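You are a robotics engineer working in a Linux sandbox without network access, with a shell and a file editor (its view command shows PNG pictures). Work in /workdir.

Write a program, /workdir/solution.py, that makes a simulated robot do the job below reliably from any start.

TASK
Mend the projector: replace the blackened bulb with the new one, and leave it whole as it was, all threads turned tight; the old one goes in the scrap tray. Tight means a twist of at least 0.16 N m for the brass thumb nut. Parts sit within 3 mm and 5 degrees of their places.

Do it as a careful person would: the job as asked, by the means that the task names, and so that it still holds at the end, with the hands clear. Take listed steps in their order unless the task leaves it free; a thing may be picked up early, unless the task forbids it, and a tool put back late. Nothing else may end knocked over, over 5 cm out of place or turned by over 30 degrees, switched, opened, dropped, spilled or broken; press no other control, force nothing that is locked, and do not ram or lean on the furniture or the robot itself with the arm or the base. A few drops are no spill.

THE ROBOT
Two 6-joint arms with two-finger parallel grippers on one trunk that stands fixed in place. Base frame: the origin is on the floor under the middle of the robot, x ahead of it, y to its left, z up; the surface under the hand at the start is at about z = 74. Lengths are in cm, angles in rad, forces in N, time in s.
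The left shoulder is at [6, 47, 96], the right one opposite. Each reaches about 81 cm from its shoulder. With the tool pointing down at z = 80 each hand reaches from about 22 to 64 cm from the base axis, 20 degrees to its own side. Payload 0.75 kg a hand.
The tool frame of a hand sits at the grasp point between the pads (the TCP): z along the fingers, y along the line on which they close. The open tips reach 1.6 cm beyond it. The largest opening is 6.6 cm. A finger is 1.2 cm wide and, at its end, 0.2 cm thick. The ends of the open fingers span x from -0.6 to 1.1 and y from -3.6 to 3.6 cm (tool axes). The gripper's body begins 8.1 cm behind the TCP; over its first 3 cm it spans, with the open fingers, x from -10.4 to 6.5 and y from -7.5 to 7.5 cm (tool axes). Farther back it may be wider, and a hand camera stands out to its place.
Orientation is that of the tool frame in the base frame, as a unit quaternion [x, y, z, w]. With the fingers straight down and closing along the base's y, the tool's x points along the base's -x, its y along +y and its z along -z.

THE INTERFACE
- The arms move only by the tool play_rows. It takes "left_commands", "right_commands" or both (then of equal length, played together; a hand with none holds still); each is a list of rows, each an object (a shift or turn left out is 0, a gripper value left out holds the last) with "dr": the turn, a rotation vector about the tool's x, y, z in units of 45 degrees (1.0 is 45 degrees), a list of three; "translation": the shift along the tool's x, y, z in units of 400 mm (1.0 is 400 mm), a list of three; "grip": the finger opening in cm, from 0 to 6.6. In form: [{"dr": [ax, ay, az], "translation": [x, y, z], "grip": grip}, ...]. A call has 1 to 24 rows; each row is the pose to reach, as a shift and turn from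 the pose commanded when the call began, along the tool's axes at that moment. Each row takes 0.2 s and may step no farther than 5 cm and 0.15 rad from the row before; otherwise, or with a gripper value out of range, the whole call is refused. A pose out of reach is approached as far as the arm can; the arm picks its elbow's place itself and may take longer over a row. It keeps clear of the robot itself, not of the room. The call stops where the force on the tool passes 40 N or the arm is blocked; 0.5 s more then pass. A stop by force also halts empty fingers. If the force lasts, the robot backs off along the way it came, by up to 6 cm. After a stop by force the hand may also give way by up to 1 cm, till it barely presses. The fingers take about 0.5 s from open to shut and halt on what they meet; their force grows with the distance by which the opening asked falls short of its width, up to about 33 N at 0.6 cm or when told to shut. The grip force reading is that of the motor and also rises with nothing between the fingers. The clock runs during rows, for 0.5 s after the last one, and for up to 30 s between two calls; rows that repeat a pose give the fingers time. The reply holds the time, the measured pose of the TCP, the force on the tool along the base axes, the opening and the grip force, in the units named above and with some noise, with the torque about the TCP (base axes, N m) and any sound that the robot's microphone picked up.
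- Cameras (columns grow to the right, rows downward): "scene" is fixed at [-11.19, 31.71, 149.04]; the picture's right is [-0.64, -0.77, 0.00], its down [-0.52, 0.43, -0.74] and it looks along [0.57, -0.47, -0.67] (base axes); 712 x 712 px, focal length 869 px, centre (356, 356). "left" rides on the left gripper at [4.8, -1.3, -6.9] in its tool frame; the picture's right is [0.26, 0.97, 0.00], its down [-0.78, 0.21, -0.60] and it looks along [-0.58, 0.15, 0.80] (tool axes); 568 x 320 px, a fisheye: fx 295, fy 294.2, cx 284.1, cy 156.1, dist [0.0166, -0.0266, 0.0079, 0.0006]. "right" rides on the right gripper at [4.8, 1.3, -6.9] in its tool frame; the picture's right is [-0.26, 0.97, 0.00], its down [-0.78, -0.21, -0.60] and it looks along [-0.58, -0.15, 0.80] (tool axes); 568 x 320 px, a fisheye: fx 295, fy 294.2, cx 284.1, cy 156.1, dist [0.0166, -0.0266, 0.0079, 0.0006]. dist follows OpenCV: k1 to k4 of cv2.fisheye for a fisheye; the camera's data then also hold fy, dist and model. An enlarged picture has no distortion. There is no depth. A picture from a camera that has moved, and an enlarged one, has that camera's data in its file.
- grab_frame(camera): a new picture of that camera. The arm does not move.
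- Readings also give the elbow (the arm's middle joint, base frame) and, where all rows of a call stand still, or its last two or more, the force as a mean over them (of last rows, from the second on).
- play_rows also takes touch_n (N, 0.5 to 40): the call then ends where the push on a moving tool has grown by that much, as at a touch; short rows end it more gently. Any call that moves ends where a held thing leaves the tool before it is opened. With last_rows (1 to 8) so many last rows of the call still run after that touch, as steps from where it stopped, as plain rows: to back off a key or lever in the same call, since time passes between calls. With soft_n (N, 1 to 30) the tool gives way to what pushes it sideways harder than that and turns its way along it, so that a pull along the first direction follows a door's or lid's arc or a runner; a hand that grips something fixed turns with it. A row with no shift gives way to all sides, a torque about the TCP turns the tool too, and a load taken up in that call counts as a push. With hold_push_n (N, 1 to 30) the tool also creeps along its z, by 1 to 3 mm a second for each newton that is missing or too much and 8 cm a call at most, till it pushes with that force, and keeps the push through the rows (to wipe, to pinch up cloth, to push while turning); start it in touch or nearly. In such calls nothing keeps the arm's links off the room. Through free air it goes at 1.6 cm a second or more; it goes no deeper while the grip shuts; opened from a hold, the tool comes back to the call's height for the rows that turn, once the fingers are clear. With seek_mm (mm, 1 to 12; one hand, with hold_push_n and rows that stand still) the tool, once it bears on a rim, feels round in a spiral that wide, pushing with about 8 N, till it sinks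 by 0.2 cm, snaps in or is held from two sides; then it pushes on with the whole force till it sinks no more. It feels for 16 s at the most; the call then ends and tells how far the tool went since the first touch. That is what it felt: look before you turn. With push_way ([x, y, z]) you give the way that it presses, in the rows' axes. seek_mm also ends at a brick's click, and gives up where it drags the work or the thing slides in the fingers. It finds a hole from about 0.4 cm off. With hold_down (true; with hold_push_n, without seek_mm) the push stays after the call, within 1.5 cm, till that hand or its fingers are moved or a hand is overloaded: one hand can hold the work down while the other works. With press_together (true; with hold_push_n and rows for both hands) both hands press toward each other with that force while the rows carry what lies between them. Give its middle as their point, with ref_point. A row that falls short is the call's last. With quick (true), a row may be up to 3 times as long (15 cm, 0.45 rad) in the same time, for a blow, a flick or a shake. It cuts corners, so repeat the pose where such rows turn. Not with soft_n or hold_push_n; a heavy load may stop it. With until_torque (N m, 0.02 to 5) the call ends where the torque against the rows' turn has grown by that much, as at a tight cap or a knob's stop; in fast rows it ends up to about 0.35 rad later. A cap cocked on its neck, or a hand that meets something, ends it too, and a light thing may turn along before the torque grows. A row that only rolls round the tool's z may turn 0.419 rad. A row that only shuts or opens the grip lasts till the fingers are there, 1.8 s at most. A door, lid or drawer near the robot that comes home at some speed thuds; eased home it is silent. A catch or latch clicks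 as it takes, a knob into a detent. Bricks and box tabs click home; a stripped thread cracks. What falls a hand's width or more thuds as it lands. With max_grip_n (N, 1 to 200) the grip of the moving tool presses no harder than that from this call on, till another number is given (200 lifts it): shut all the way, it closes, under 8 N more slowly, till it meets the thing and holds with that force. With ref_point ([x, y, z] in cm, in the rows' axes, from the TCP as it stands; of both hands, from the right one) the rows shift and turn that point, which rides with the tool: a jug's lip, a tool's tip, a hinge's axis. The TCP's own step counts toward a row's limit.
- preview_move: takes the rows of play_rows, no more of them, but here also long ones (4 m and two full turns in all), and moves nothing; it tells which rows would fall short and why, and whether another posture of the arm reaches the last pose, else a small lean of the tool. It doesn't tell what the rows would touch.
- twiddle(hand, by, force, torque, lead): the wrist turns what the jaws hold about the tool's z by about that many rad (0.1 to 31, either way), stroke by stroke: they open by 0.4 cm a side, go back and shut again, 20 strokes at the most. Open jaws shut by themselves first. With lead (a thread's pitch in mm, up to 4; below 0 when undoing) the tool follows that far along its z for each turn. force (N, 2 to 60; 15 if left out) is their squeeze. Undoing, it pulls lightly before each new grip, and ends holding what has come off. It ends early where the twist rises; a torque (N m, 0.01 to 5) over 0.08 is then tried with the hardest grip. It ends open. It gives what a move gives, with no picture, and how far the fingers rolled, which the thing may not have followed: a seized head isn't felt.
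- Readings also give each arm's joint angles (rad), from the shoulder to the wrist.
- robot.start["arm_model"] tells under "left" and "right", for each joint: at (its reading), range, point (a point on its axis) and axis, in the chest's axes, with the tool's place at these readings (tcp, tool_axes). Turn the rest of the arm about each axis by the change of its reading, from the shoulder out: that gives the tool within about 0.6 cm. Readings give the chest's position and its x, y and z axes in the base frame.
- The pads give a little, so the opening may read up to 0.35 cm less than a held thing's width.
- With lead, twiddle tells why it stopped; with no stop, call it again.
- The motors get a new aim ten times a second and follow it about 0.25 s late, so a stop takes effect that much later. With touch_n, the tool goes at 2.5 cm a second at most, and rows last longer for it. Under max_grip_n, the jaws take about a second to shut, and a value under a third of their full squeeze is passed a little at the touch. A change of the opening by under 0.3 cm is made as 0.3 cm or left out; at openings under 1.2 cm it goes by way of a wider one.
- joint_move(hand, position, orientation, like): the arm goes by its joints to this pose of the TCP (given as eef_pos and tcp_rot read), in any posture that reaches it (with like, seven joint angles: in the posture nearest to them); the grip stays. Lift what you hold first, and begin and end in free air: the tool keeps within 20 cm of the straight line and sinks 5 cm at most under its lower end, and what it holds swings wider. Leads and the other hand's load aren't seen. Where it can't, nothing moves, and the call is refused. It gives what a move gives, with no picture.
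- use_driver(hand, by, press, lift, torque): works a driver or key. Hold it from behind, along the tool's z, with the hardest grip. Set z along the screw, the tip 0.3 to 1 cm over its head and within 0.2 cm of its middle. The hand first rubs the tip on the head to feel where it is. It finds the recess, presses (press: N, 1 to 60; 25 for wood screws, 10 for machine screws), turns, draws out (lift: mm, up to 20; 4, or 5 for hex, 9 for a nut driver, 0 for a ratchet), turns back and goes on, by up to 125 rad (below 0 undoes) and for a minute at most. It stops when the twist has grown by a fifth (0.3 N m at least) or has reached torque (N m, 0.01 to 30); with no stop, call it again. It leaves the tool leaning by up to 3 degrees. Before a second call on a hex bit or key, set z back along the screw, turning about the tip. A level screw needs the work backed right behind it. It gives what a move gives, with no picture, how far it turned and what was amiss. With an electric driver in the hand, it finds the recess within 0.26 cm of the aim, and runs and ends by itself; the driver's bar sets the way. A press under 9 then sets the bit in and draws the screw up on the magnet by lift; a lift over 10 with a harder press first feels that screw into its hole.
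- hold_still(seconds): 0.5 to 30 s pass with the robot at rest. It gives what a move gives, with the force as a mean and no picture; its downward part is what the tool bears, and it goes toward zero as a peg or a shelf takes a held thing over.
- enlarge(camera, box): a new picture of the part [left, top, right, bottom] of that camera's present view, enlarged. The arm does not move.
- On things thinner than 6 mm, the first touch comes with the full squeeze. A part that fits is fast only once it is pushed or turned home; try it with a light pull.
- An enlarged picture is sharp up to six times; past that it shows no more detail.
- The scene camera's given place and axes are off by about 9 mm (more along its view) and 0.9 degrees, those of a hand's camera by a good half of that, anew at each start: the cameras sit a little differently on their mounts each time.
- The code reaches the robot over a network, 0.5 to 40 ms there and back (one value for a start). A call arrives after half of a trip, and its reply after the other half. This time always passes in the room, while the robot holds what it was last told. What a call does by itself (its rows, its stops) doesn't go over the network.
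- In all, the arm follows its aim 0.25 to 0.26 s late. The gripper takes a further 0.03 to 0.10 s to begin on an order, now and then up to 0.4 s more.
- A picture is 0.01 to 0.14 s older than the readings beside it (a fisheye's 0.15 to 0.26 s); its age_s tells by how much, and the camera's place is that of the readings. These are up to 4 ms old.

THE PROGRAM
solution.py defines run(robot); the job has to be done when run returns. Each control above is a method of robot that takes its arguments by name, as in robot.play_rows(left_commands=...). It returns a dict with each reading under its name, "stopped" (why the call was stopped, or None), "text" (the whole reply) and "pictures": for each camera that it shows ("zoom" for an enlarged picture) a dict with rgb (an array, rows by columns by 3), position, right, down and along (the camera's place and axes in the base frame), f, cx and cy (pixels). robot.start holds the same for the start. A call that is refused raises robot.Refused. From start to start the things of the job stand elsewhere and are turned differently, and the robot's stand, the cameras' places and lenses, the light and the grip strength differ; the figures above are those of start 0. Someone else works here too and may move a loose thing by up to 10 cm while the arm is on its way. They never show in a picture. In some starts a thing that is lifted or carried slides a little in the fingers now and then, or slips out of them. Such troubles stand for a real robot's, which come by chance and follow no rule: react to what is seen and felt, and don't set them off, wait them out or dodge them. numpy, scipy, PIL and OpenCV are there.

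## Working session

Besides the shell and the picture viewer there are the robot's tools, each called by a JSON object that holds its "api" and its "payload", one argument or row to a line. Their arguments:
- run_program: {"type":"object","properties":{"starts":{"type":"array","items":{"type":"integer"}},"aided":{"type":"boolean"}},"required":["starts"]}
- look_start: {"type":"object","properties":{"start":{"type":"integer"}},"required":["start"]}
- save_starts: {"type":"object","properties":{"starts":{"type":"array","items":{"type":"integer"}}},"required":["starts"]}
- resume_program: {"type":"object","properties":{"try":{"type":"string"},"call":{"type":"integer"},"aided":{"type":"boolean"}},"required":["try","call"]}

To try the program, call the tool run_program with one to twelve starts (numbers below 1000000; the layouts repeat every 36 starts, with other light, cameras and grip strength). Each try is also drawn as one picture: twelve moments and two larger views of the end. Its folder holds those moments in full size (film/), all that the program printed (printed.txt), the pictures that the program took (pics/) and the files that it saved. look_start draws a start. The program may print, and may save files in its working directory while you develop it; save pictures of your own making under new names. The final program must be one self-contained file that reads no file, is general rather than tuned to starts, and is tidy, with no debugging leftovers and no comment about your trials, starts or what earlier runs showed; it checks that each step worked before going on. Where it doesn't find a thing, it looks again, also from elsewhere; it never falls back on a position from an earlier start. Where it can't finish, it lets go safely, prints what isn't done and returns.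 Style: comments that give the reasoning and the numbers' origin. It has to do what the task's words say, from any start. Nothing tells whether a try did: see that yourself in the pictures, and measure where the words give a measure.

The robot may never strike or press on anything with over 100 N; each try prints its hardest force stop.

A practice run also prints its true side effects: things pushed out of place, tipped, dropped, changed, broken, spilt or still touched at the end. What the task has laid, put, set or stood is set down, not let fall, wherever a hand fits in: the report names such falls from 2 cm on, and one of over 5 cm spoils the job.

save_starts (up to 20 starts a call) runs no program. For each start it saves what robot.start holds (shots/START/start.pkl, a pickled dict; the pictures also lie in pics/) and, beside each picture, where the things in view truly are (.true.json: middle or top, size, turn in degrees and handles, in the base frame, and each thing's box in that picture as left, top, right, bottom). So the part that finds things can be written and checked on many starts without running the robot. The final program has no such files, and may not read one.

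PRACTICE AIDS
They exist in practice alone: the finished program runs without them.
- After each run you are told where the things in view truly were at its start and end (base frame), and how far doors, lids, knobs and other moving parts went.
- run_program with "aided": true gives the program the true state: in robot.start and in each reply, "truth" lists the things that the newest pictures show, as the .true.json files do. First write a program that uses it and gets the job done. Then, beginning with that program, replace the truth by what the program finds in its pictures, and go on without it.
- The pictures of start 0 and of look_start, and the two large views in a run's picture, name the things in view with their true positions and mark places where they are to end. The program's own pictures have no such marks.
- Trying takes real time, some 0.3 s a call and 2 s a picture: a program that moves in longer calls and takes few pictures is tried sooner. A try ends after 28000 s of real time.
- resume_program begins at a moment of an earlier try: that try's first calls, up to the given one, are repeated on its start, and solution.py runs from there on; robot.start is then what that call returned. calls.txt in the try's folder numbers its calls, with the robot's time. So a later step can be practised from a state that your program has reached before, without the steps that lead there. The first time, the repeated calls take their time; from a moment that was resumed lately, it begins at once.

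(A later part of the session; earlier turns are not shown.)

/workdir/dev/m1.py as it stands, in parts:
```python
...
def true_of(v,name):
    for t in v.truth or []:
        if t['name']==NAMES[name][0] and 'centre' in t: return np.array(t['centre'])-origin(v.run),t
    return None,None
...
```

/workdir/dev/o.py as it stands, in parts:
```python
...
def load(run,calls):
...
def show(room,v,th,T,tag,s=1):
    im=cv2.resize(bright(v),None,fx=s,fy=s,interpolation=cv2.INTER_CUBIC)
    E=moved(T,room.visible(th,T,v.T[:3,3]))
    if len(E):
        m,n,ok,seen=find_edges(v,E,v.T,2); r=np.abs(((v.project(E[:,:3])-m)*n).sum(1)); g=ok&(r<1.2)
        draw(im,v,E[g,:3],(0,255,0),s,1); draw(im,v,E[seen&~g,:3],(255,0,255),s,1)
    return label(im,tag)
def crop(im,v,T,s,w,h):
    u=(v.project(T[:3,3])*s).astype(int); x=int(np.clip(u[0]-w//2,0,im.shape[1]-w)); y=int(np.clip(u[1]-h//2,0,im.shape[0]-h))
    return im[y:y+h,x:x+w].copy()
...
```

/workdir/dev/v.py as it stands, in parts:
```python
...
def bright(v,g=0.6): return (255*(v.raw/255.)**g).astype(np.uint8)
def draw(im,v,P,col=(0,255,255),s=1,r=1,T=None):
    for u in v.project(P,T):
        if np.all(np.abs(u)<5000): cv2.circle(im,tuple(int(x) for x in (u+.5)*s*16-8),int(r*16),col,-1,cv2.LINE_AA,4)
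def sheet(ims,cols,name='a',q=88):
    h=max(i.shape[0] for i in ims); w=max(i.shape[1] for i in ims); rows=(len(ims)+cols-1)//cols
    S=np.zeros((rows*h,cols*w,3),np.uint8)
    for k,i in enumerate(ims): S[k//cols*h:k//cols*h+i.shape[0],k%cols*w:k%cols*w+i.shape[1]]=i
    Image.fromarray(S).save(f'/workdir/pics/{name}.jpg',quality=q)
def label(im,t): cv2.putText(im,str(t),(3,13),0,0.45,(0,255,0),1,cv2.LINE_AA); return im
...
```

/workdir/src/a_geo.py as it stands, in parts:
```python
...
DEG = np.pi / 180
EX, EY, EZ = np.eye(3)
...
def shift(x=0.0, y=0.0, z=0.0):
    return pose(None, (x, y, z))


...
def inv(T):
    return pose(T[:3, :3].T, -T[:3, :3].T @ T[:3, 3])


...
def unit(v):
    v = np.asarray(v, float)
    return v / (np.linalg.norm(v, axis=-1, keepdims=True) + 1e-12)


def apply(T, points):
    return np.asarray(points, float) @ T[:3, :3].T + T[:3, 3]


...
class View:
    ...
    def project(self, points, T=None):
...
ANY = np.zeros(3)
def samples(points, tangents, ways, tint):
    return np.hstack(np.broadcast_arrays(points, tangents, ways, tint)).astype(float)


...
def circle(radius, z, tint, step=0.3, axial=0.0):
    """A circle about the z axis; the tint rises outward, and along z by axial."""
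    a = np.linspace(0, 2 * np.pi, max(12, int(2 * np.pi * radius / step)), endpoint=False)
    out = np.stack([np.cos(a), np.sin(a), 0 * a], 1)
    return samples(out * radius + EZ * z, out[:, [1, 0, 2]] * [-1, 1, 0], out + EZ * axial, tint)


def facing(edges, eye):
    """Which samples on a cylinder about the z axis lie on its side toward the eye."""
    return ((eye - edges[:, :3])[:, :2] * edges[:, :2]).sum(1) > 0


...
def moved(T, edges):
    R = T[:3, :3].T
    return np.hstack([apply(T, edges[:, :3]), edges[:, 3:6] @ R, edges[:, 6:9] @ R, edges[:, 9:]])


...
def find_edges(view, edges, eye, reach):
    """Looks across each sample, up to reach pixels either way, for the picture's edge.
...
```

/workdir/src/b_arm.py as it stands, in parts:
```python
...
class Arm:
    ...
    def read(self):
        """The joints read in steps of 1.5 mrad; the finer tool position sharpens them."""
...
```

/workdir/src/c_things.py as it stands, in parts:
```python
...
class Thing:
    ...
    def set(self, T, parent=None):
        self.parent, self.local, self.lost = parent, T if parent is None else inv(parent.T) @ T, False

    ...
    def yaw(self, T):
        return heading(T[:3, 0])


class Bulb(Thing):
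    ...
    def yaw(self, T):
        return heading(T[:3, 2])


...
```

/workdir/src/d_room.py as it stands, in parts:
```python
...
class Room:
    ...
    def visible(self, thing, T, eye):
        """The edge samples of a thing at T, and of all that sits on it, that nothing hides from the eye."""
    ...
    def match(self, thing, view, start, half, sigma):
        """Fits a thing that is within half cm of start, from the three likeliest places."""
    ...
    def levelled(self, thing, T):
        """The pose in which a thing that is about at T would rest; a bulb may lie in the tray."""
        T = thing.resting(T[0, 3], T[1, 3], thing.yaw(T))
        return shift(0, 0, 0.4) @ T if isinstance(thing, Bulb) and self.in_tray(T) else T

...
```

```bash
cd /workdir; for s in 3 0 20; do echo == $s; sed -n '/===== 8/,/===== 9/p' runs/018_start$s/trace.txt | grep -v "^\[.*travel" | sed 's/  */ /g' | cut -c1-190 | head -34; done
```

```text
== 3
[316 631s] ===== 8 stand the new bulb in the socket
[316 631s] plan new bulb 6.7 0.3s ('right', 'lean 65', array([0.18, 0.03, 1.42]))
[316 631s] plan new bulb 6.2 3.0s ('left', 'lean 105', array([ 0.19, -0. , 0.35]))
[320 650s] match new bulb OK 62 76 0.90 d [0.06 0.11 0. ] [-0.02 -0. 0.76] TRUE [ 5.9 -10.1 76.3] y10 t90 err [ 0. 0.19 -0.05]
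[323 653s] match new bulb OK 71 77 0.84 d [-0.01 0.05 0.05] [-0.01 -0. 0.24] TRUE [ 5.9 -10.1 76.3] y10 t90 err [-0.01 0.25 -0. ]
[334 669s] advance left [ 5.95 -10.23 77.66] short 0.43 F [-5.3 4.5 2.1] err [0.21 0.05 0.42]
[335 671s] pinch new bulb 2.35 pad in thing [-0.25 0.2 0.54]
[337 673s] load new bulb OK 46 59 0.79 d [-0.09 -0.03 -0.09] [-0.12 -1.18 -1.35] w 2.35 TRUE [ 6. -10.3 78.7] y11 t90 err [0.01 0.35 0.07]
[340 684s] load new bulb OK 53 61 0.70 d [-0.08 -0.01 -0.01] [-0.03 0.3 -0.31] w 2.35 TRUE [-13.4 -2.5 77.8] y136 t91 err [-0.1 -0.25 0.22]
[347 695s] advance left [-13.41 -2.39 76.12] short 1.06 F [-2.9 3.2 18.2] err [0.01 0.05 1.06]
[351 700s] match new bulb OK 62 67 0.94 d [-0.04 0.3 0.11] [ 0.05 -0.05 -1.09] TRUE [-13.7 -2.3 75.3] y134 t90 err [-0.04 -0.05 0.06]
[351 700s] plan new bulb 2.4 0.4s ('left', 'lean 78', array([0.2 , 0. , 0.26]))
[355 713s] match new bulb OK 62 78 0.75 d [ 0.07 -0.05 -0.03] [ 0.09 -0.09 0.62] TRUE [-13.7 -2.3 75.3] y134 t90 err [ 0.03 -0.1 -0.08]
[358 717s] match new bulb OK 66 79 0.57 d [ 0.06 -0.04 -0.04] [ 0.01 -0.01 -0.91] TRUE [-13.7 -2.3 75.3] y134 t90 err [ 0.09 -0.14 -0.09]
[365 727s] advance left [-13.5 -2.34 76.57] short -0.05 F [ 3.1 -3.4 -2.9] err [ 0.1 -0.03 -0.06]
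[366 728s] pinch new bulb 2.37 pad in thing [ 0.29 -0.08 0.32]
[368 730s] load new bulb OK 43 57 0.58 d [ 0.06 -0.01 -0.08] [-0.04 0.74 -0.57] w 2.37 TRUE [-13.5 -2.4 77.6] y134 t90 err [ 0.05 -0. 0.02]
[372 742s] load new bulb OK 49 57 0.27 d [ 0.07 0. -0.14] [-0.02 0.19 -0.25] w 2.37 TRUE [ 0. 4.2 87. ] y101 t1 err [0.09 0.09 0.26]
[373 742s] match projector OK 45 61 0.86 d [ 0.03 0.04 -0. ] [ 0.01 0. -3.62] TRUE [ 0. 9.8 82.6] y-90 t0 err [0.61 0.03 0. ]
[379 750s] advance left [-0.73 4.39 86.05] short 0.07 F [-0.8 1.9 2.2] err [ 0.05 -0.29 0.07]
[380 750s] load new bulb OK 45 57 0.30 d [ 0.04 -0.01 -0.05] [-0.01 0.34 -0.08] w 2.37 TRUE [ 0.3 4. 85.8] y97 t1 err [0.05 0.05 0.32]
[380 750s] match projector OK 40 60 0.69 d [ 0.05 -0.08 0.02] [-0.01 0.03 0.32] TRUE [ 0. 9.8 82.6] y-90 t0 err [ 0.61 -0.04 0.02]
[388 760s] advance left [-0.66 4.3 83.62] short 2.18 F [-1.6 3.6 8.8] err [ 0.1 -0.21 2.18]
[389 760s] load new bulb OK 46 57 0.33 d [ 0. 0. -0.] [-0. 0.02 -0.03] w 2.37 TRUE [ 0.5 4. 85.5] y98 t1 err [-0.03 0.05 0.32]
[394 767s] advance left [-0.66 4.3 86.02] short -0.04 F [-0.9 1.9 3.3] err [ 0.05 -0.03 -0.04]
[395 767s] load new bulb OK 47 57 0.27 d [-0.03 0.01 0.03] [ 0. -0.31 0.04] w 2.37 TRUE [ 0.4 4.2 85.7] y98 t2 err [0.04 0.03 0.25]
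[395 767s] match projector OK 39 62 0.53 d [ 0.16 -0.1 0.01] [ 0.06 -0.11 2.15] TRUE [ 0. 9.8 82.6] y-90 t0 err [ 0.4 -0.14 0.02]
[400 775s] advance left [-0.68 4.16 83.63] short 2.15 F [-3.4 3.4 10. ] err [ 0.16 -0.13 2.16]
[401 775s] load new bulb OK 47 57 0.34 d [0. 0. 0.01] [0. 0.1 0.02] w 2.37 TRUE [ 0.5 4. 85.5] y100 t0 err [0.03 0.02 0.28]
[405 781s] advance left [-0.56 4.17 86.04] short 0.04 F [-1.4 3. 2.8] err [ 0.05 -0.03 0.04]
[406 781s] load new bulb OK 45 57 0.27 d [-0.01 0.01 0.01] [ 0.01 -0.12 0.07] w 2.37 TRUE [ 0.5 4.1 85.8] y100 t1 err [0.05 0.03 0.24]
[406 781s] match projector OK 39 57 0.74 d [-0.2 0.13 -0.01] [-0.05 0.06 -2.61] TRUE [ 0. 9.8 82.6] y-90 t0 err [ 0.66 -0.02 -0.02]
[414 792s] advance left [-0.56 4.35 83.62] short 2.16 F [-0.6 1.3 8.3] err [ 0.09 -0.14 2.16]
[415 792s] load new bulb OK 45 57 0.30 d [ 0. 0. -0.] [ 0.01 -0.03 0.07] w 2.37 TRUE [ 0.5 4.1 85.5] y98 t0 err [0.09 0.05 0.27]
== 0
[345 683s] ===== 8 stand the new bulb in the socket
[345 683s] plan new bulb inf 0.4s None
[345 683s] plan new bulb 8.0 3.9s ('right', 'lean 90', array([ 0.2 , -0.03, 0.3 ]))
[348 698s] match new bulb OK 66 83 0.78 d [ 0.26 0.17 -0.06] [ 0.07 -0.07 1.42] TRUE [-4.6 -7.4 76.3] y-43 t90 err [-0.37 0.1 -0.11]
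[351 703s] match new bulb OK 71 81 0.79 d [ 0.06 -0.01 -0.05] [ 0.06 -0.06 -0.87] TRUE [-4.6 -7.4 76.3] y-43 t90 err [-0.31 0.09 -0.1 ]
[361 716s] advance right [-5.16 -7.25 77.48] short 0.03 F [-1.1 -0.3 1.6] err [-0.11 -0.02 0.02]
[362 717s] pinch new bulb 2.38 pad in thing [ 0.32 -0.01 0.23]
[364 719s] load new bulb OK 54 63 0.73 d [-0.02 0. 0.03] [0. 0.04 0.55] w 2.38 TRUE [-4.9 -7.5 78.2] y-40 t91 err [-0.26 0.05 -0.06]
[366 720s] load new bulb OK 53 63 0.67 d [ 0.03 0. -0.04] [0. 0.33 0.2 ] w 2.38 TRUE [-5. -7.7 78.2] y-37 t91 err [-0.2 0.09 0.05]
[370 730s] load new bulb OK 55 63 0.76 d [ 0.09 -0.01 -0.13] [0. 1.05 0.36] w 2.38 TRUE [ 6.3 -9.1 78.7] y-177 t91 err [-0.34 -0.25 0.1 ]
[379 745s] advance right [ 5.99 -9.14 76.5 ] short 0.83 F [-2.5 -3. 7.8] err [0.08 0.18 0.83]
[383 750s] match new bulb OK 71 81 0.80 d [-0.76 0.06 -0.11] [-0.13 -0. 0.5 ] TRUE [ 5.7 -9.1 76.2] y-179 t90 err [-0.37 -0.07 -0.06]
[383 750s] plan new bulb 4.0 0.5s ('right', 'lean 65', array([0.18, 0.25, 0.22]))
[385 753s] match new bulb OK 58 75 0.44 d [-0.11 -0.33 0.04] [ 0. -0. 0.28] TRUE [ 5.7 -9.1 76.2] y-179 t90 err [-0.49 -0.4 0.09]
[388 757s] match new bulb OK 61 67 0.49 d [ 0.01 0.33 -0.11] [-0.11 -0. -0.58] TRUE [ 5.7 -9.1 76.2] y-179 t90 err [-0.48 -0.07 -0.06]
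[395 766s] advance right [ 5.48 -9.63 77.5 ] short -0.06 F [-2.9 -4.4 2.1] err [-0.17 -0.12 -0.12]
[396 767s] pinch new bulb 2.36 pad in thing [0.26 0.17 0.23]
[398 769s] load new bulb OK 37 45 0.75 d [-0.01 0.01 -0.14] [0.04 0.49 0.27] w 2.36 TRUE [ 5.9 -9.1 78.8] y-179 t90 err [-0.5 -0.2 -0.04]
[402 780s] load new bulb OK 36 48 -0.46 d [0.05 0.02 0.08] [ 0. -0.35 0.03] w 2.36 TRUE [-0.2 4.4 86.9] y-33 t1 err [ 0.13 -0.12 0.12]
[403 780s] match projector OK 73 80 0.52 d [-0.04 0.03 0.06] [ 0.09 -0.04 -1.94] TRUE [ 0. 9.8 82.6] y-90 t0 err [ 0.31 -0.03 0.07]
[409 788s] advance right [ 0.01 3.02 86.48] short 0.11 F [-0.3 -0.5 0.6] err [ 0. -0.01 0.11]
[410 788s] load new bulb OK 39 47 -0.11 d [ 0.13 0.01 -0.08] [0.04 1.48 0.25] w 2.36 TRUE [ 0. 4.4 86.1] y-35 t1 err [ 0.1 -0.16 0.23]
[410 788s] match projector OK 73 82 0.62 d [-0.02 -0.02 0.08] [ 0.04 -0.05 0.08] TRUE [ 0. 9.8 82.6] y-90 t0 err [ 0.27 -0.04 0.08]
[416 798s] advance right [-0.03 3.03 83.97] short 1.84 F [-4.8 -6. 6.5] err [0.12 0.12 1.84]
[417 798s] load new bulb OK 41 48 -0.02 d [ 0.02 0. -0.03] [ 0.04 -0.63 0.22] w 2.36 TRUE [ 0.1 4.5 85.3] y-35 t1 err [ 0.09 -0.14 0.26]
[419 800s] load new bulb OK 43 49 -0.13 d [ 0.01 -0. -0.02] [ 0.03 -0.33 0.19] w 2.36 TRUE [ 0.1 4.5 86.2] y-35 t1 err [ 0.09 -0.18 0.35]
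[419 800s] match projector OK 78 86 0.60 d [ 0.02 -0. 0.06] [ 0.02 -0.04 -0.14] TRUE [ 0. 9.8 82.6] y-90 t0 err [ 0.32 -0.04 0.06]
[430 819s] advance right [-0. 3.06 83.89] short 0.84 F [ -7.2 -11.9 8.2] err [0.04 0.17 0.84]
[431 819s] load new bulb OK 36 41 0.09 d [-0.02 0.01 0.1 ] [-0.05 -1.58 -0.37] w 2.36 TRUE [ 0. 4.6 84.2] y-35 t3 err [ 0.15 -0.09 0.26]
[433 823s] ===== 9 press the new bulb home
== 20
[316 647s] ===== 8 stand the new bulb in the socket
[316 647s] plan new bulb inf 0.1s None
[316 647s] plan new bulb 7.9 1.9s ('left', 'lean 105', array([ 0.19, -0. , -0.85]))
[320 665s] match new bulb OK 57 65 0.94 d [-0.08 -0.1 -0.01] [ 0. -0.01 2.03] TRUE [10.6 -6.2 76. ] y-36 t106 err [-0.03 -0.04 -0.11]
[323 668s] match new bulb OK 69 76 0.90 d [ 0.01 -0.03 -0.03] [-0. -0. 1.02] TRUE [10.6 -6.2 76. ] y-36 t106 err [-0.01 -0.07 -0.11]
[329 677s] advance left [ 9.32 -6.2 77.45] short -0.08 F [-6.1 5.7 1.5] err [ 0.08 -0.02 -0.08]
[330 678s] pinch new bulb 2.35 pad in thing [ 0.31 -0.08 -0.65]
[332 680s] load new bulb OK 60 68 0.86 d [0.06 0.04 0.01] [-0.04 0.77 0.42] w 2.35 TRUE [10.3 -6. 77. ] y-38 t108 err [-0.07 -0.01 -0.05]
[334 682s] load new bulb OK 66 68 0.83 d [ 0. 0.01 -0. ] [-0.01 0.3 0.05] w 2.35 TRUE [ 9.8 -5.6 77.1] y-38 t109 err [ 0.01 -0.03 -0.11]
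[338 694s] load new bulb OK 59 68 0.80 d [-0.01 0. 0.01] [ 0.01 -0.61 -0.17] w 2.35 TRUE [ -6.4 -12.4 78.6] y-174 t91 err [-0.07 -0.01 0.09]
[346 707s] advance left [ -6.46 -10.9 76.49] short 0.81 F [-1.7 4.1 9.9] err [ 0.19 -0.06 0.8 ]
[350 712s] match new bulb OK 66 77 0.77 d [ 0.11 0.01 -0.03] [-0.01 -0. 1.6 ] TRUE [ -6.2 -12.5 76.2] y-179 t90 err [0.01 0.04 0.02]
[350 712s] plan new bulb 3.6 0.7s ('right', 'lean 65', array([ 0.18, -0. , 0.22]))
[355 726s] match new bulb OK 50 73 0.46 d [-0.03 -0.25 -0.02] [-0.06 -0. -1.7 ] TRUE [ -6.2 -12.5 76.2] y-179 t90 err [-0.02 -0.21 0.03]
[358 731s] match new bulb OK 57 74 0.46 d [ 0.02 0. -0.05] [-0.04 0. 0.78] TRUE [ -6.2 -12.5 76.2] y-179 t90 err [-0.01 -0.21 -0. ]
[365 740s] advance right [ -6.2 -13.17 77.56] short -0.05 F [-2.2 -3.9 2.8] err [-0.01 -0. -0.06]
[366 741s] pinch new bulb 2.35 pad in thing [ 0.16 -0.03 0.05]
[368 743s] load new bulb OK 40 49 0.39 d [ 0.02 0.01 -0.07] [0.04 0.55 0.24] w 2.35 TRUE [ -6.5 -12.8 77.5] y172 t89 err [ 0.07 -0.33 0.01]
[370 745s] load new bulb OK 40 49 0.44 d [ 0. 0. -0.02] [0.01 0.08 0.09] w 2.35 TRUE [ -6.7 -13.2 77.4] y163 t87 err [-0.02 -0.35 0.09]
[374 757s] load new bulb OK 41 46 -0.08 d [-0.09 0.01 0. ] [0.03 0.59 0.16] w 2.35 TRUE [-0.2 4.3 86.5] y-77 t1 err [ 0.19 -0.08 0.46]
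[375 757s] match projector OK 55 76 0.42 d [ 0.02 0.06 -0.04] [ 0.02 -0.24 -2.07] TRUE [ 0. 9.8 82.6] y-90 t0 err [ 0.37 0.05 -0.04]
[382 767s] advance right [ 0.23 3.08 86.3 ] short 0.01 F [-4. -5.8 2.5] err [-0.09 -0.09 0. ]
[383 767s] load new bulb OK 44 47 0.01 d [-0.01 -0. 0.03] [0. 0.12 0.03] w 2.35 TRUE [ 0. 4.3 85.5] y-79 t2 err [ 0.17 -0.01 0.43]
[383 767s] match projector NO 65 80 0.32 d [-0.12 0.08 0.12] [ 0.26 0.06 -0.22] TRUE [ 0. 9.8 82.6] y-90 t0 err [0.31 0.12 0.16]
[396 788s] advance right [ 0.23 3.06 83.93] short 1.06 F [-6.4 -9.6 7.9] err [0.04 0.08 1.06]
[397 788s] load new bulb OK 38 41 0.01 d [0.01 0. 0.07] [-0.06 0.82 -0.32] w 2.35 TRUE [ 0.1 4.5 84.2] y-80 t2 err [ 0.21 -0. 0.4 ]
[399 792s] ===== 9 press the new bulb home
```

```bash
cd /workdir; cat dev/v.py; cat dev/m2.py; cat > dev/o2.py <<'E'
# o2.py COLS SCALE run:calls -> overlay of all logged fits of a picture
exec(open('/workdir/dev/o.py').read().split("if __name__")[0])
cols,s=int(sys.argv[1]),float(sys.argv[2]); ims=[]
for a in sys.argv[3:]:
    run,calls=a.split(':')
    for v,room,N in load(run,[int(c) for c in calls.split(',')]):
        im=cv2.resize(bright(v),None,fx=s,fy=s,interpolation=cv2.INTER_CUBIC); tag=f'{run[4:]} {v.call}'
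        for n,T,good,shown,score,_ in v.extra:
            E=moved(T,room.visible(N[n],T,v.T[:3,3])); tag+=f' {n} {good}/{shown} {score:.2f}'
            if len(E):
                m,nn,ok,seen=find_edges(v,E,v.T,2); r=np.abs(((v.project(E[:,:3])-m)*nn).sum(1)); g=ok&(r<1.2)
                draw(im,v,E[g,:3],(0,255,0),s,1); draw(im,v,E[seen&~g,:3],(255,0,255),s,1)
        ims.append(label(im,tag))
sheet(ims,cols)
E
OMP_NUM_THREADS=1 python3 dev/o2.py 2 1.6 018_start3:380,395 018_start20:383 018_start0:410
```

```text
import sys,pickle,json,glob,time,numpy as np,cv2
from PIL import Image
for _f in ('a_geo','b_arm','c_things','d_room','e_job','f_job'):
    try: exec(compile(open(f'/workdir/src/{_f}.py').read(),_f,'exec'))
    except FileNotFoundError: pass
np.set_printoptions(precision=2,suppress=True,linewidth=200)
def shots(run,only=None):
    L=pickle.load(open(f'/workdir/runs/{run}/log.pkl','rb'))
    fs=[f for f in sorted(glob.glob(f'/workdir/runs/{run}/pics/*.png'),key=lambda f:int(f.split('/')[-1].split('_')[0])) if '/000_' not in f]
    cs=[(i+1,n,kw,d) for i,(n,kw,d) in enumerate(L) if d['pictures']]
    out={}
    for f,(i,n,kw,d) in zip(fs[-len(cs):],cs):
        k=int(f.split('/')[-1].split('_')[0])
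        if only and k not in only: continue
        p=dict(list(d['pictures'].values())[0]); p['rgb']=np.array(Image.open(f).convert('RGB'))
        v=View(p); v.raw=p["rgb"]; v.cam=kw['camera']; v.call=i; v.est=d['est']; v.truth=d.get('truth'); v.kind=n; v.extra=d.get('extra')
        if v.cam!='scene':
            e=d['est'][v.cam]; v.T=e['T']@e['mount']
            if n=='grab_frame':
                a=Arm.__new__(Arm); a.lens=v; a.width=e['width']; a.mount=e['mount']; v.mask=a.finger_mask()
        out[k]=v
    return out
def bright(v,g=0.6): return (255*(v.raw/255.)**g).astype(np.uint8)
def draw(im,v,P,col=(0,255,255),s=1,r=1,T=None):
    for u in v.project(P,T):
        if np.all(np.abs(u)<5000): cv2.circle(im,tuple(int(x) for x in (u+.5)*s*16-8),int(r*16),col,-1,cv2.LINE_AA,4)
def sheet(ims,cols,name='a',q=88):
    h=max(i.shape[0] for i in ims); w=max(i.shape[1] for i in ims); rows=(len(ims)+cols-1)//cols
    S=np.zeros((rows*h,cols*w,3),np.uint8)
    for k,i in enumerate(ims): S[k//cols*h:k//cols*h+i.shape[0],k%cols*w:k%cols*w+i.shape[1]]=i
    Image.fromarray(S).save(f'/workdir/pics/{name}.jpg',quality=q)
def label(im,t): cv2.putText(im,str(t),(3,13),0,0.45,(0,255,0),1,cv2.LINE_AA); return im
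class FakeRobot:
    class Refused(Exception): pass
    def __init__(s,n): s.start=pickle.load(open(f'/workdir/shots/{n}/start.pkl','rb'))
def truths(s):
    T={}
    for c in ['scene','left','right']:
        for t in json.load(open(f'/workdir/shots/{s}/pics/000_{c}.true.json'))['things']:
            if 'centre' in t: T[t['name']]=t
    return T
exec(open('/workdir/dev/m1.py').read().rsplit("\nif __name__",1)[0])
# m2.py THING KIND RUNGLOB.. : re-match from the state before; list the weakest.  env PATCH = file to exec first
import os
if os.environ.get('PATCH'): exec(open(os.environ['PATCH']).read())
name,kind=sys.argv[1:3]; runs=[r.split('/')[-1] for a in sys.argv[3:] for r in sorted(glob.glob('/workdir/runs/'+a))]
def one(run):
    R=[]; cv2.setNumThreads(1)
    L=pickle.load(open(f'/workdir/runs/{run}/log.pkl','rb')); off=int(open(f'/workdir/runs/{run}/trace.txt').readline().split()[0][1:])
    calls=[i+1+off for i,e in enumerate(L) if len(e[2]['extra'])<=2 and any(x[0]==name and x[5]==kind for x in e[2]['extra'])]
    for v,room,N in load(run,calls):
        th=N[name]
        if kind=='match': fit=room.match(th,v,room.levelled(th,th.T),1.5,th.spread); ok=fit.sure
        else:
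            F=[]; f0=room.fit; room.fit=lambda *a: F.append(f0(*a)) or F[-1]
            ok=room.sight_load(v,v.arm); fit=min(F,key=lambda f:np.abs(f.T-th.T).max())
        c,t=true_of(v,name); err=np.zeros(3) if c is None else apply(fit.T,NAMES[name][1])-c
        kids=''.join(t.name[0] for t in room.things if t.parent is th)
        R.append((fit.share*(fit.score if kind=='match' else 1),f'{run[1:3]}:{run[9:]} {v.call} {kids} {ok} {fit.good}/{fit.shown} {fit.score:.2f}',err,show(room,v,th,fit.T,f'{run[4:]} {v.call} {fit.good}/{fit.shown} {fit.score:.2f}'),ok,fit.share))
    return R
from multiprocessing import Pool
with Pool(2) as p: R=sum(p.map(one,runs),[])
R.sort(key=lambda r:r[0])
for r in R[:int(os.environ.get('TOP',8))]: print(r[1],r[2])
E=np.array([r[2] for r in R]); print(len(R),'ok',sum(r[4] for r in R),'median share %.2f'%np.median([r[5] for r in R]),'mean',E.mean(0),'sd',E.std(0),'max',np.abs(E).max(0))
sheet([r[3] for r in R[:9]],3)
```

View /workdir/pics/a.jpg

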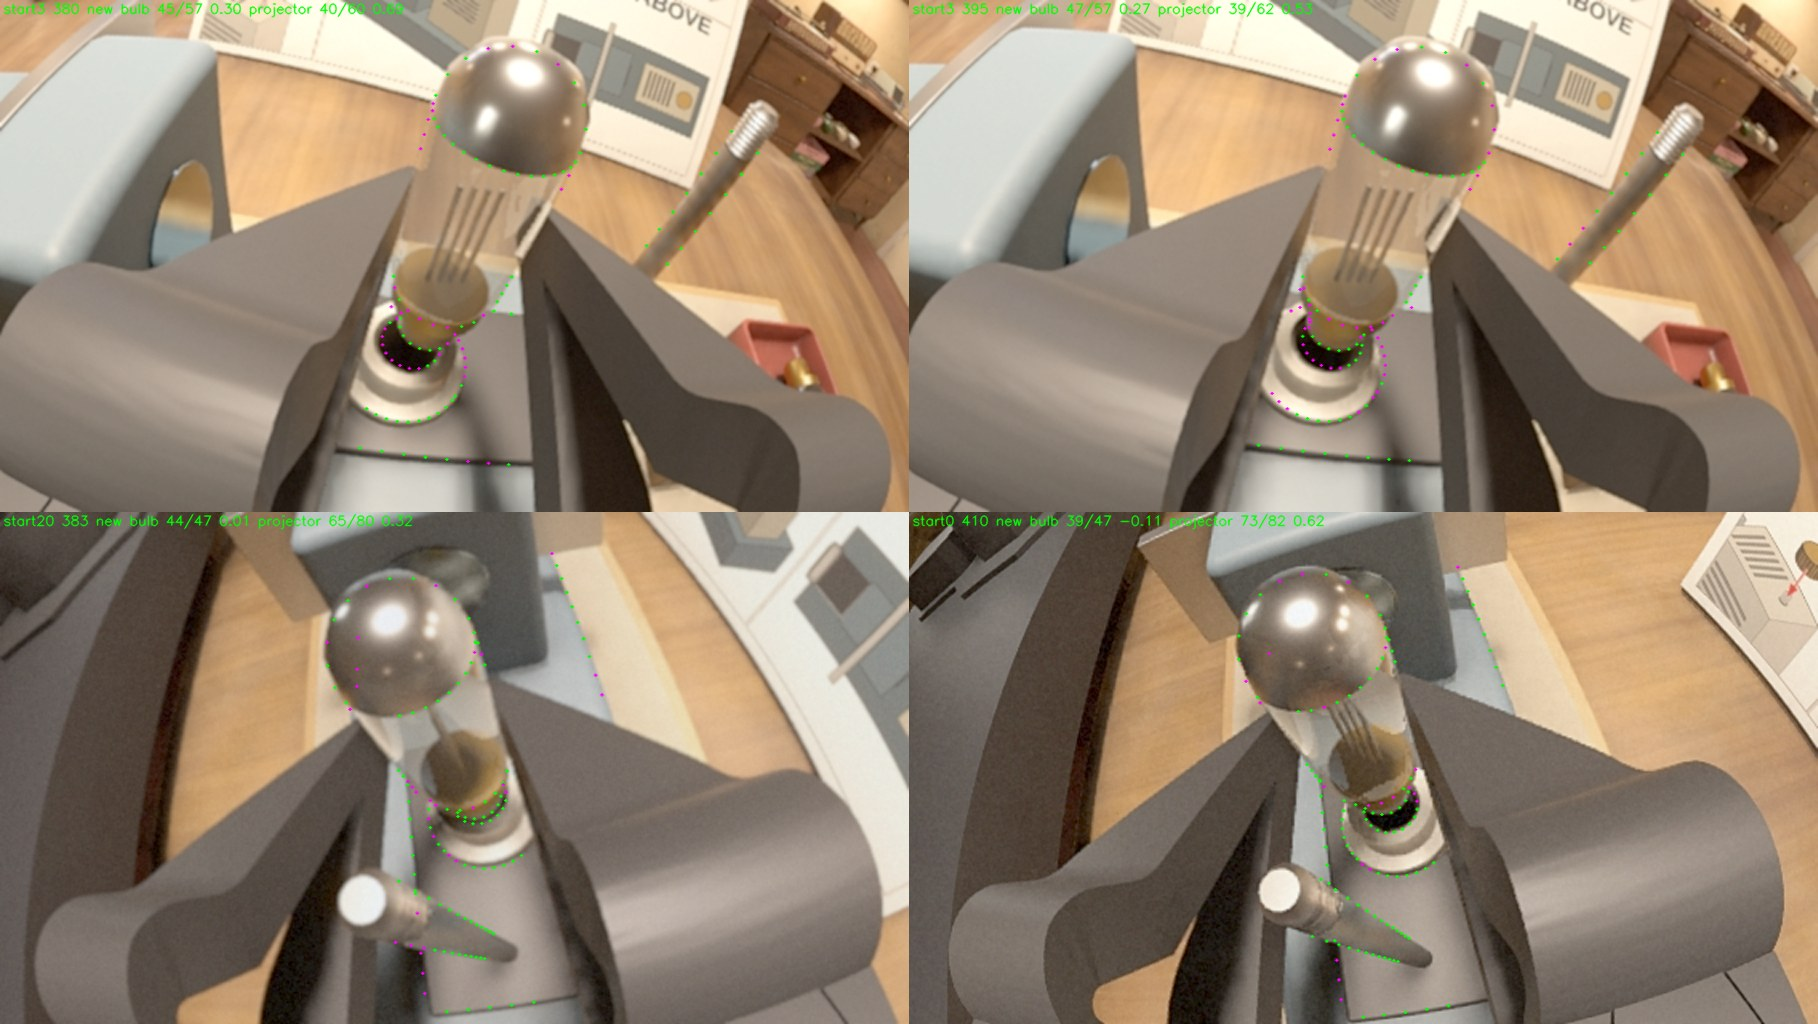

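```bash
cd /workdir; cat dev/m1.py | head -30; cat > dev/m3.py <<'E'
exec(open('/workdir/dev/m1.py').read().rsplit("\nif __name__",1)[0])
import os
if os.environ.get('PATCH'): exec(open(os.environ['PATCH']).read())
runs=[r.split('/')[-1] for a in sys.argv[1:] for r in sorted(glob.glob('/workdir/runs/'+a))]
SIG=[(0.4,0.15),(0.4,0.4),(1.0,0.4),(1.0,0.8)]
def one(run):
    R=[]; cv2.setNumThreads(1)
    L=pickle.load(open(f'/workdir/runs/{run}/log.pkl','rb')); off=int(open(f'/workdir/runs/{run}/trace.txt').readline().split()[0][1:])
    calls=[i+1+off for i,e in enumerate(L) if [x[0] for x in e[2]['extra']]==['new bulb','projector']]
    for v,room,N in load(run,calls):
        th=N['projector']; b=N['new bulb']; b.set(v.extra[0][1],v.arm)
        c,t=true_of(v,'new bulb'); row=[]
        for tilt,z in SIG:
            fit=room.match(th,v,room.levelled(th,th.T),1.0,np.array([tilt*DEG,tilt*DEG,5*DEG,.5,.5,z]))
            rel=b.T[:3,3]-apply(fit.T,(0,4.3,0))-(c-(0,4.3,80))
            row.append(f'{fit.good}/{fit.shown} {rel} y{th.yaw(fit.T)/DEG:.1f}')
        print(run[9:],v.call,' | '.join(row))
for r in runs: one(r)
E
OMP_NUM_THREADS=1 python3 dev/m3.py '018_start*'
```

```text
exec(open('/workdir/dev/o.py').read().rsplit("\nif __name__",1)[0])
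NAMES = {'projector': ('projector', (0, 9.8, 2.6)), 'cover': ('louvred cover', (0, 2.8, -4.9)), 'nut': ('brass thumb nut', (0, 0, .75)), 'heat glass': ('green heat glass', (0, 0, -4.3)),
         'old bulb': ('blackened bulb', (0, 0, 0)), 'new bulb': ('new bulb', (0, 0, 0)), 'tray': ('scrap tray', (0, 0, 1.1))}
def origin(run):
    s=int(run.split('start')[1])%36; return np.array(truths(s)['brass thumb nut']['centre'])*[1,1,0]
def true_of(v,name):
    for t in v.truth or []:
        if t['name']==NAMES[name][0] and 'centre' in t: return np.array(t['centre'])-origin(v.run),t
    return None,None
def best_true(v,name):
    c,t=true_of(v,name)
    if c is None: return None
    E=[e for e in v.extra if e[0]==name and np.linalg.norm(apply(e[1],NAMES[name][1])-c)<0.8]
    return max(E,key=lambda e:e[2]*e[4]) if E else None
RUNS=[r.split('/')[-1] for r in sorted(glob.glob('/workdir/runs/01[46]*'))]
if __name__=='__main__':
  for name in ('new bulb','old bulb'):
    for run in RUNS:
        L=pickle.load(open(f'/workdir/runs/{run}/log.pkl','rb'))
        calls=[i+1 for i,e in enumerate(L) if any(x[0]==name for x in e[2]['extra'])]
        for v,room,N in load(run,calls):
            e=best_true(v,name)
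            if e is None: continue
            th=N[name]; T=e[1]; sig=th.spread if e[5]=='match' else np.array([.03,.03,.03,.3,.3,.15])
            fit=room.fit(th,v,T,sig,0.1); T=fit.T; eye=v.T[:3,3]
            E=room.visible(th,T,eye); W=moved(T,E); m,n,ok,seen=find_edges(v,W,v.T,3)
            px=v.f[0]/np.linalg.norm(W[:,:3]-eye,axis=1); r=((m-v.project(W[:,:3]))*n).sum(1)/px
            z=E[:,2]; ax=np.abs(E[:,5])>0.9; rr=np.hypot(E[:,0],E[:,1])
            G={'base':ax&(z<-2.4),'foot':~ax&(z<-3.7),'collar':ax&(z>-2.4)&(z<-1.85),'seam':~ax&(abs(z+1.85)<.01),'glass':ax&(z>-1.8)&(z<2),'g2':ax&(z>2)&(z<2.55),'dome':(z>2.55)&(z<3.3),'tip':z>3.3}
            print(run[4:],v.call,name[:3],f'{px.mean():.0f}px/cm {fit.good}/{fit.shown} {fit.score:.2f}',' '.join(f'{k} {np.mean(np.clip(r[g&ok],-.2,.2)):+.2f}({(g&ok).sum()})' for k,g in G.items() if (g&ok).sum()>2))
0 410 73/82 [ 0.04 -0.12  0.15] y-2.2 | 73/82 [ 0.03 -0.11  0.09] y-2.2 | 73/82 [ 0.03 -0.11  0.1 ] y-2.2 | 72/82 [ 0.02 -0.11  0.09] y-2.1
0 419 78/86 [-0.01 -0.14  0.29] y-2.3 | 76/85 [-0.02 -0.14  0.25] y-2.5 | 76/85 [-0.02 -0.14  0.25] y-2.4 | 75/85 [-0.02 -0.14  0.24] y-2.4
20 383 65/80 [-0.01 -0.14  0.3 ] y-1.2 | 62/78 [-0.04 -0.11  0.14] y-0.9 | 63/76 [-0.05 -0.11  0.11] y-0.8 | 54/75 [-0.04 -0.13  0.11] y-1.8
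3 380 40/60 [-0.32  0.09  0.3 ] y-2.5 | 40/61 [-0.32  0.1   0.32] y-2.4 | 40/60 [-0.32  0.1   0.31] y-2.4 | 41/61 [-0.33  0.12  0.32] y-2.4
3 395 39/62 [-0.33  0.16  0.24] y-0.4 | 40/61 [-0.35  0.18  0.32] y-0.6 | 48/63 [-0.41  0.17  0.53] y-0.1 | 50/63 [-0.42  0.15  0.56] y0.1
3 406 39/57 [-0.32  0.04  0.26] y-3.0 | 38/58 [-0.33  0.05  0.29] y-2.8 | 39/58 [-0.25  0.05 -0.  ] y-0.0 | 39/58 [-0.3   0.03  0.22] y-3.0
3 421 43/61 [-0.31  0.07  0.26] y-3.4 | 43/61 [-0.31  0.07  0.26] y-3.3 | 44/61 [-0.29  0.06  0.24] y-3.4 | 41/61 [-0.3   0.06  0.24] y-3.4
3 434 50/62 [-0.32  0.09  0.29] y-2.5 | 51/62 [-0.32  0.09  0.27] y-2.5 | 50/63 [-0.32  0.09  0.27] y-2.6 | 49/62 [-0.31  0.08  0.26] y-2.5
```

```bash
cd /workdir; cat > dev/m4.py <<'E'
exec(open('/workdir/dev/m1.py').read().rsplit("\nif __name__",1)[0])
ims=[]
for run in ('018_start3','018_start0','018_start20'):
    L=pickle.load(open(f'/workdir/runs/{run}/log.pkl','rb'))
    t=open(f'/workdir/runs/{run}/trace.txt').read(); n0=int([l for l in t.splitlines() if 'snap' in l][0].split()[0][1:])
    calls=[i+1 for i,e in enumerate(L) if i>n0 and [x[0] for x in e[2]['extra']]==['projector']]
    for v,room,N in load(run,calls):
        P=v.extra[0][1]; b=N['new bulb']; T=P@b.seat; eye=apply(inv(T),v.T[:3,3])
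        # free fit of a sphere to the dome's outline
        def dome(c,r):
            sight=unit(eye-c); u=unit(np.cross(sight,EZ+1e-3)); a=np.linspace(0,2*np.pi,60,endpoint=False)[:,None]
            out=np.cos(a)*u+np.sin(a)*np.cross(sight,u); dip=r/np.linalg.norm(eye-c)
            E=samples(c+r*(out*np.sqrt(1-dip**2)+dip*sight),np.cross(sight,out),out,ANY); return E
        x=np.array([0,2.5,1.23]); side=unit(np.cross(EZ,eye)); keep=dome(EZ*2.5,1.2)[:,2]>2.55
        for reach in (5,3,2):
            E=moved(T,dome(side*x[0]+EZ*x[1],x[2])[keep]); m,n,ok,seen=find_edges(v,E,v.T,reach)
            x=least_squares(lambda x:((v.project(moved(T,dome(side*x[0]+EZ*x[1],x[2])[keep])[:,:3])-m)*n).sum(1)[ok],x,loss='cauchy',f_scale=.5).x
        z=2.48
        for reach in (6,3):
            C=circle(x[2],z,ANY,0.15); f=facing(C,eye); m,n,ok2,seen=find_edges(v,moved(T@shift(*side*x[0]),C[f]),v.T,reach)
            z=least_squares(lambda z:((v.project(moved(T@shift(*side*x[0]),circle(x[2],z[0],ANY,0.15)[f])[:,:3])-m)*n).sum(1)[ok2],[z],loss='cauchy',f_scale=.5).x[0]
        print(run[9:],v.call,'eye',eye,'side,z,r',x,ok.sum(),'seam z %.2f'%z,ok2.sum())
        if len(ims)<6 and eye[2]<14: 
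            im=show(room,v,b,T,'',2); ims.append(crop(im,v,T,2,400,400))
sheet(ims,3)
E
OMP_NUM_THREADS=1 python3 dev/m4.py
```

```text
3 482 eye [-2.9   4.46 14.37] side,z,r [-0.    2.23  1.26] 32 seam z 2.04 22
3 485 eye [-2.56  4.63 12.52] side,z,r [-0.01  2.56  1.17] 32 seam z 1.93 21
3 510 eye [-2.6   4.73 14.4 ] side,z,r [-0.05  2.49  1.23] 32 seam z 2.06 22
3 513 eye [-2.7   4.64 12.57] side,z,r [-0.02  2.54  1.17] 33 seam z 1.91 21
0 469 eye [-1.62  4.34 13.99] side,z,r [-0.04  2.47  1.22] 31 seam z 1.85 21
0 472 eye [-1.75  4.29 12.88] side,z,r [-0.02  2.46  1.24] 31 seam z 2.05 21
0 501 eye [-1.84  4.26 14.88] side,z,r [-0.01  2.39  1.23] 33 seam z 1.83 21
0 504 eye [-1.84  4.38 12.53] side,z,r [-0.04  2.5   1.22] 33 seam z 2.03 21
20 437 eye [-1.47  5.05 15.3 ] side,z,r [0.04 2.46 1.24] 32 seam z 1.83 21
20 440 eye [-1.31  4.96 13.37] side,z,r [-0.    2.43  1.25] 33 seam z 1.96 20
20 471 eye [-1.38  4.98 15.61] side,z,r [0.03 2.47 1.24] 32 seam z 1.86 21
20 474 eye [-1.32  5.03 13.39] side,z,r [-0.02  2.46  1.25] 33 seam z 1.95 20
```

View /workdir/pics/a.jpg

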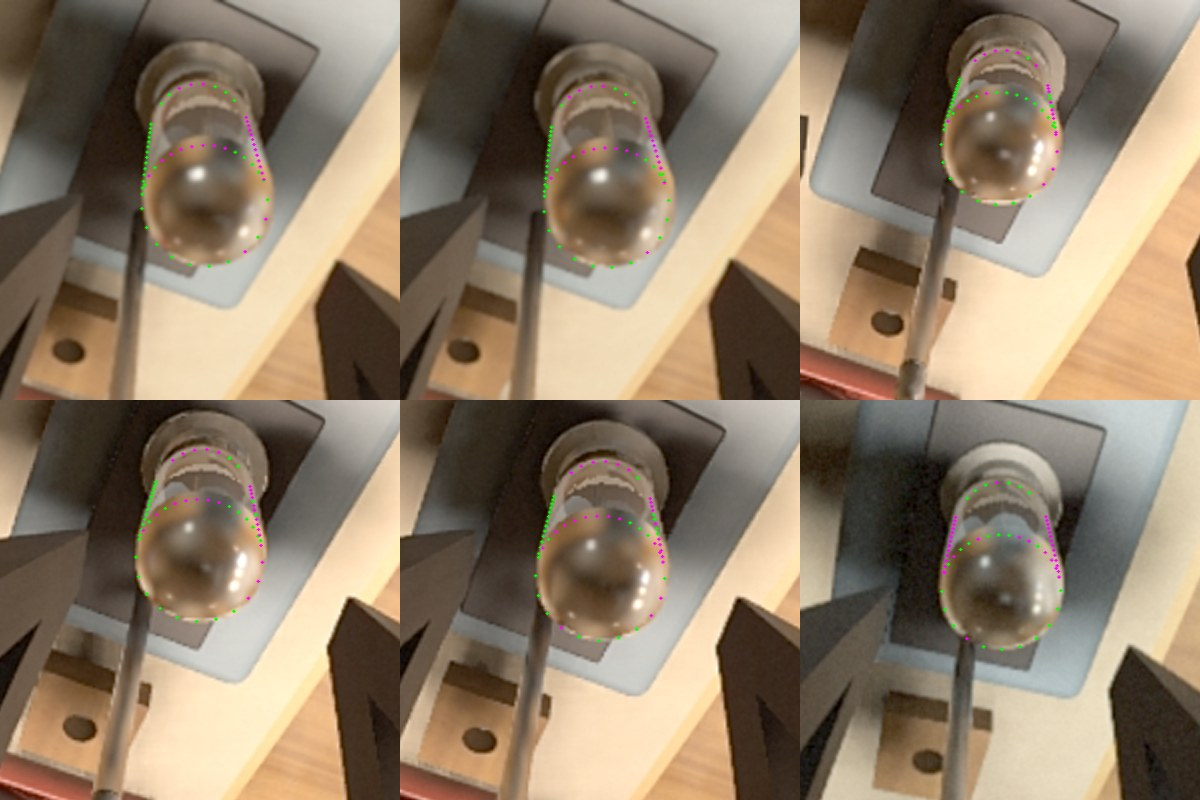

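```bash
cd /workdir; cat > dev/m5.py <<'E'
exec(open('/workdir/dev/m1.py').read().rsplit("\nif __name__",1)[0])
ims=[]
for run,call in (('018_start3',380),('018_start3',323),('018_start20',332),('018_start0',362+2),('018_start0',388),('018_start20',358)):
    for v,room,N in load(run,[call]):
        T=v.extra[0][1]; im=cv2.resize(bright(v,0.8),None,fx=3,fy=3,interpolation=cv2.INTER_CUBIC)
        E=moved(T,N['new bulb'].edges(apply(inv(T),v.T[:3,3]))); draw(im,v,E[:,:3],(0,255,0),3,1)
        ims.append(label(crop(im,v,T,3,640,640),f'{run} {call}'))
sheet(ims,3)
E
OMP_NUM_THREADS=1 python3 dev/m5.py
```

```text
(no output)
```

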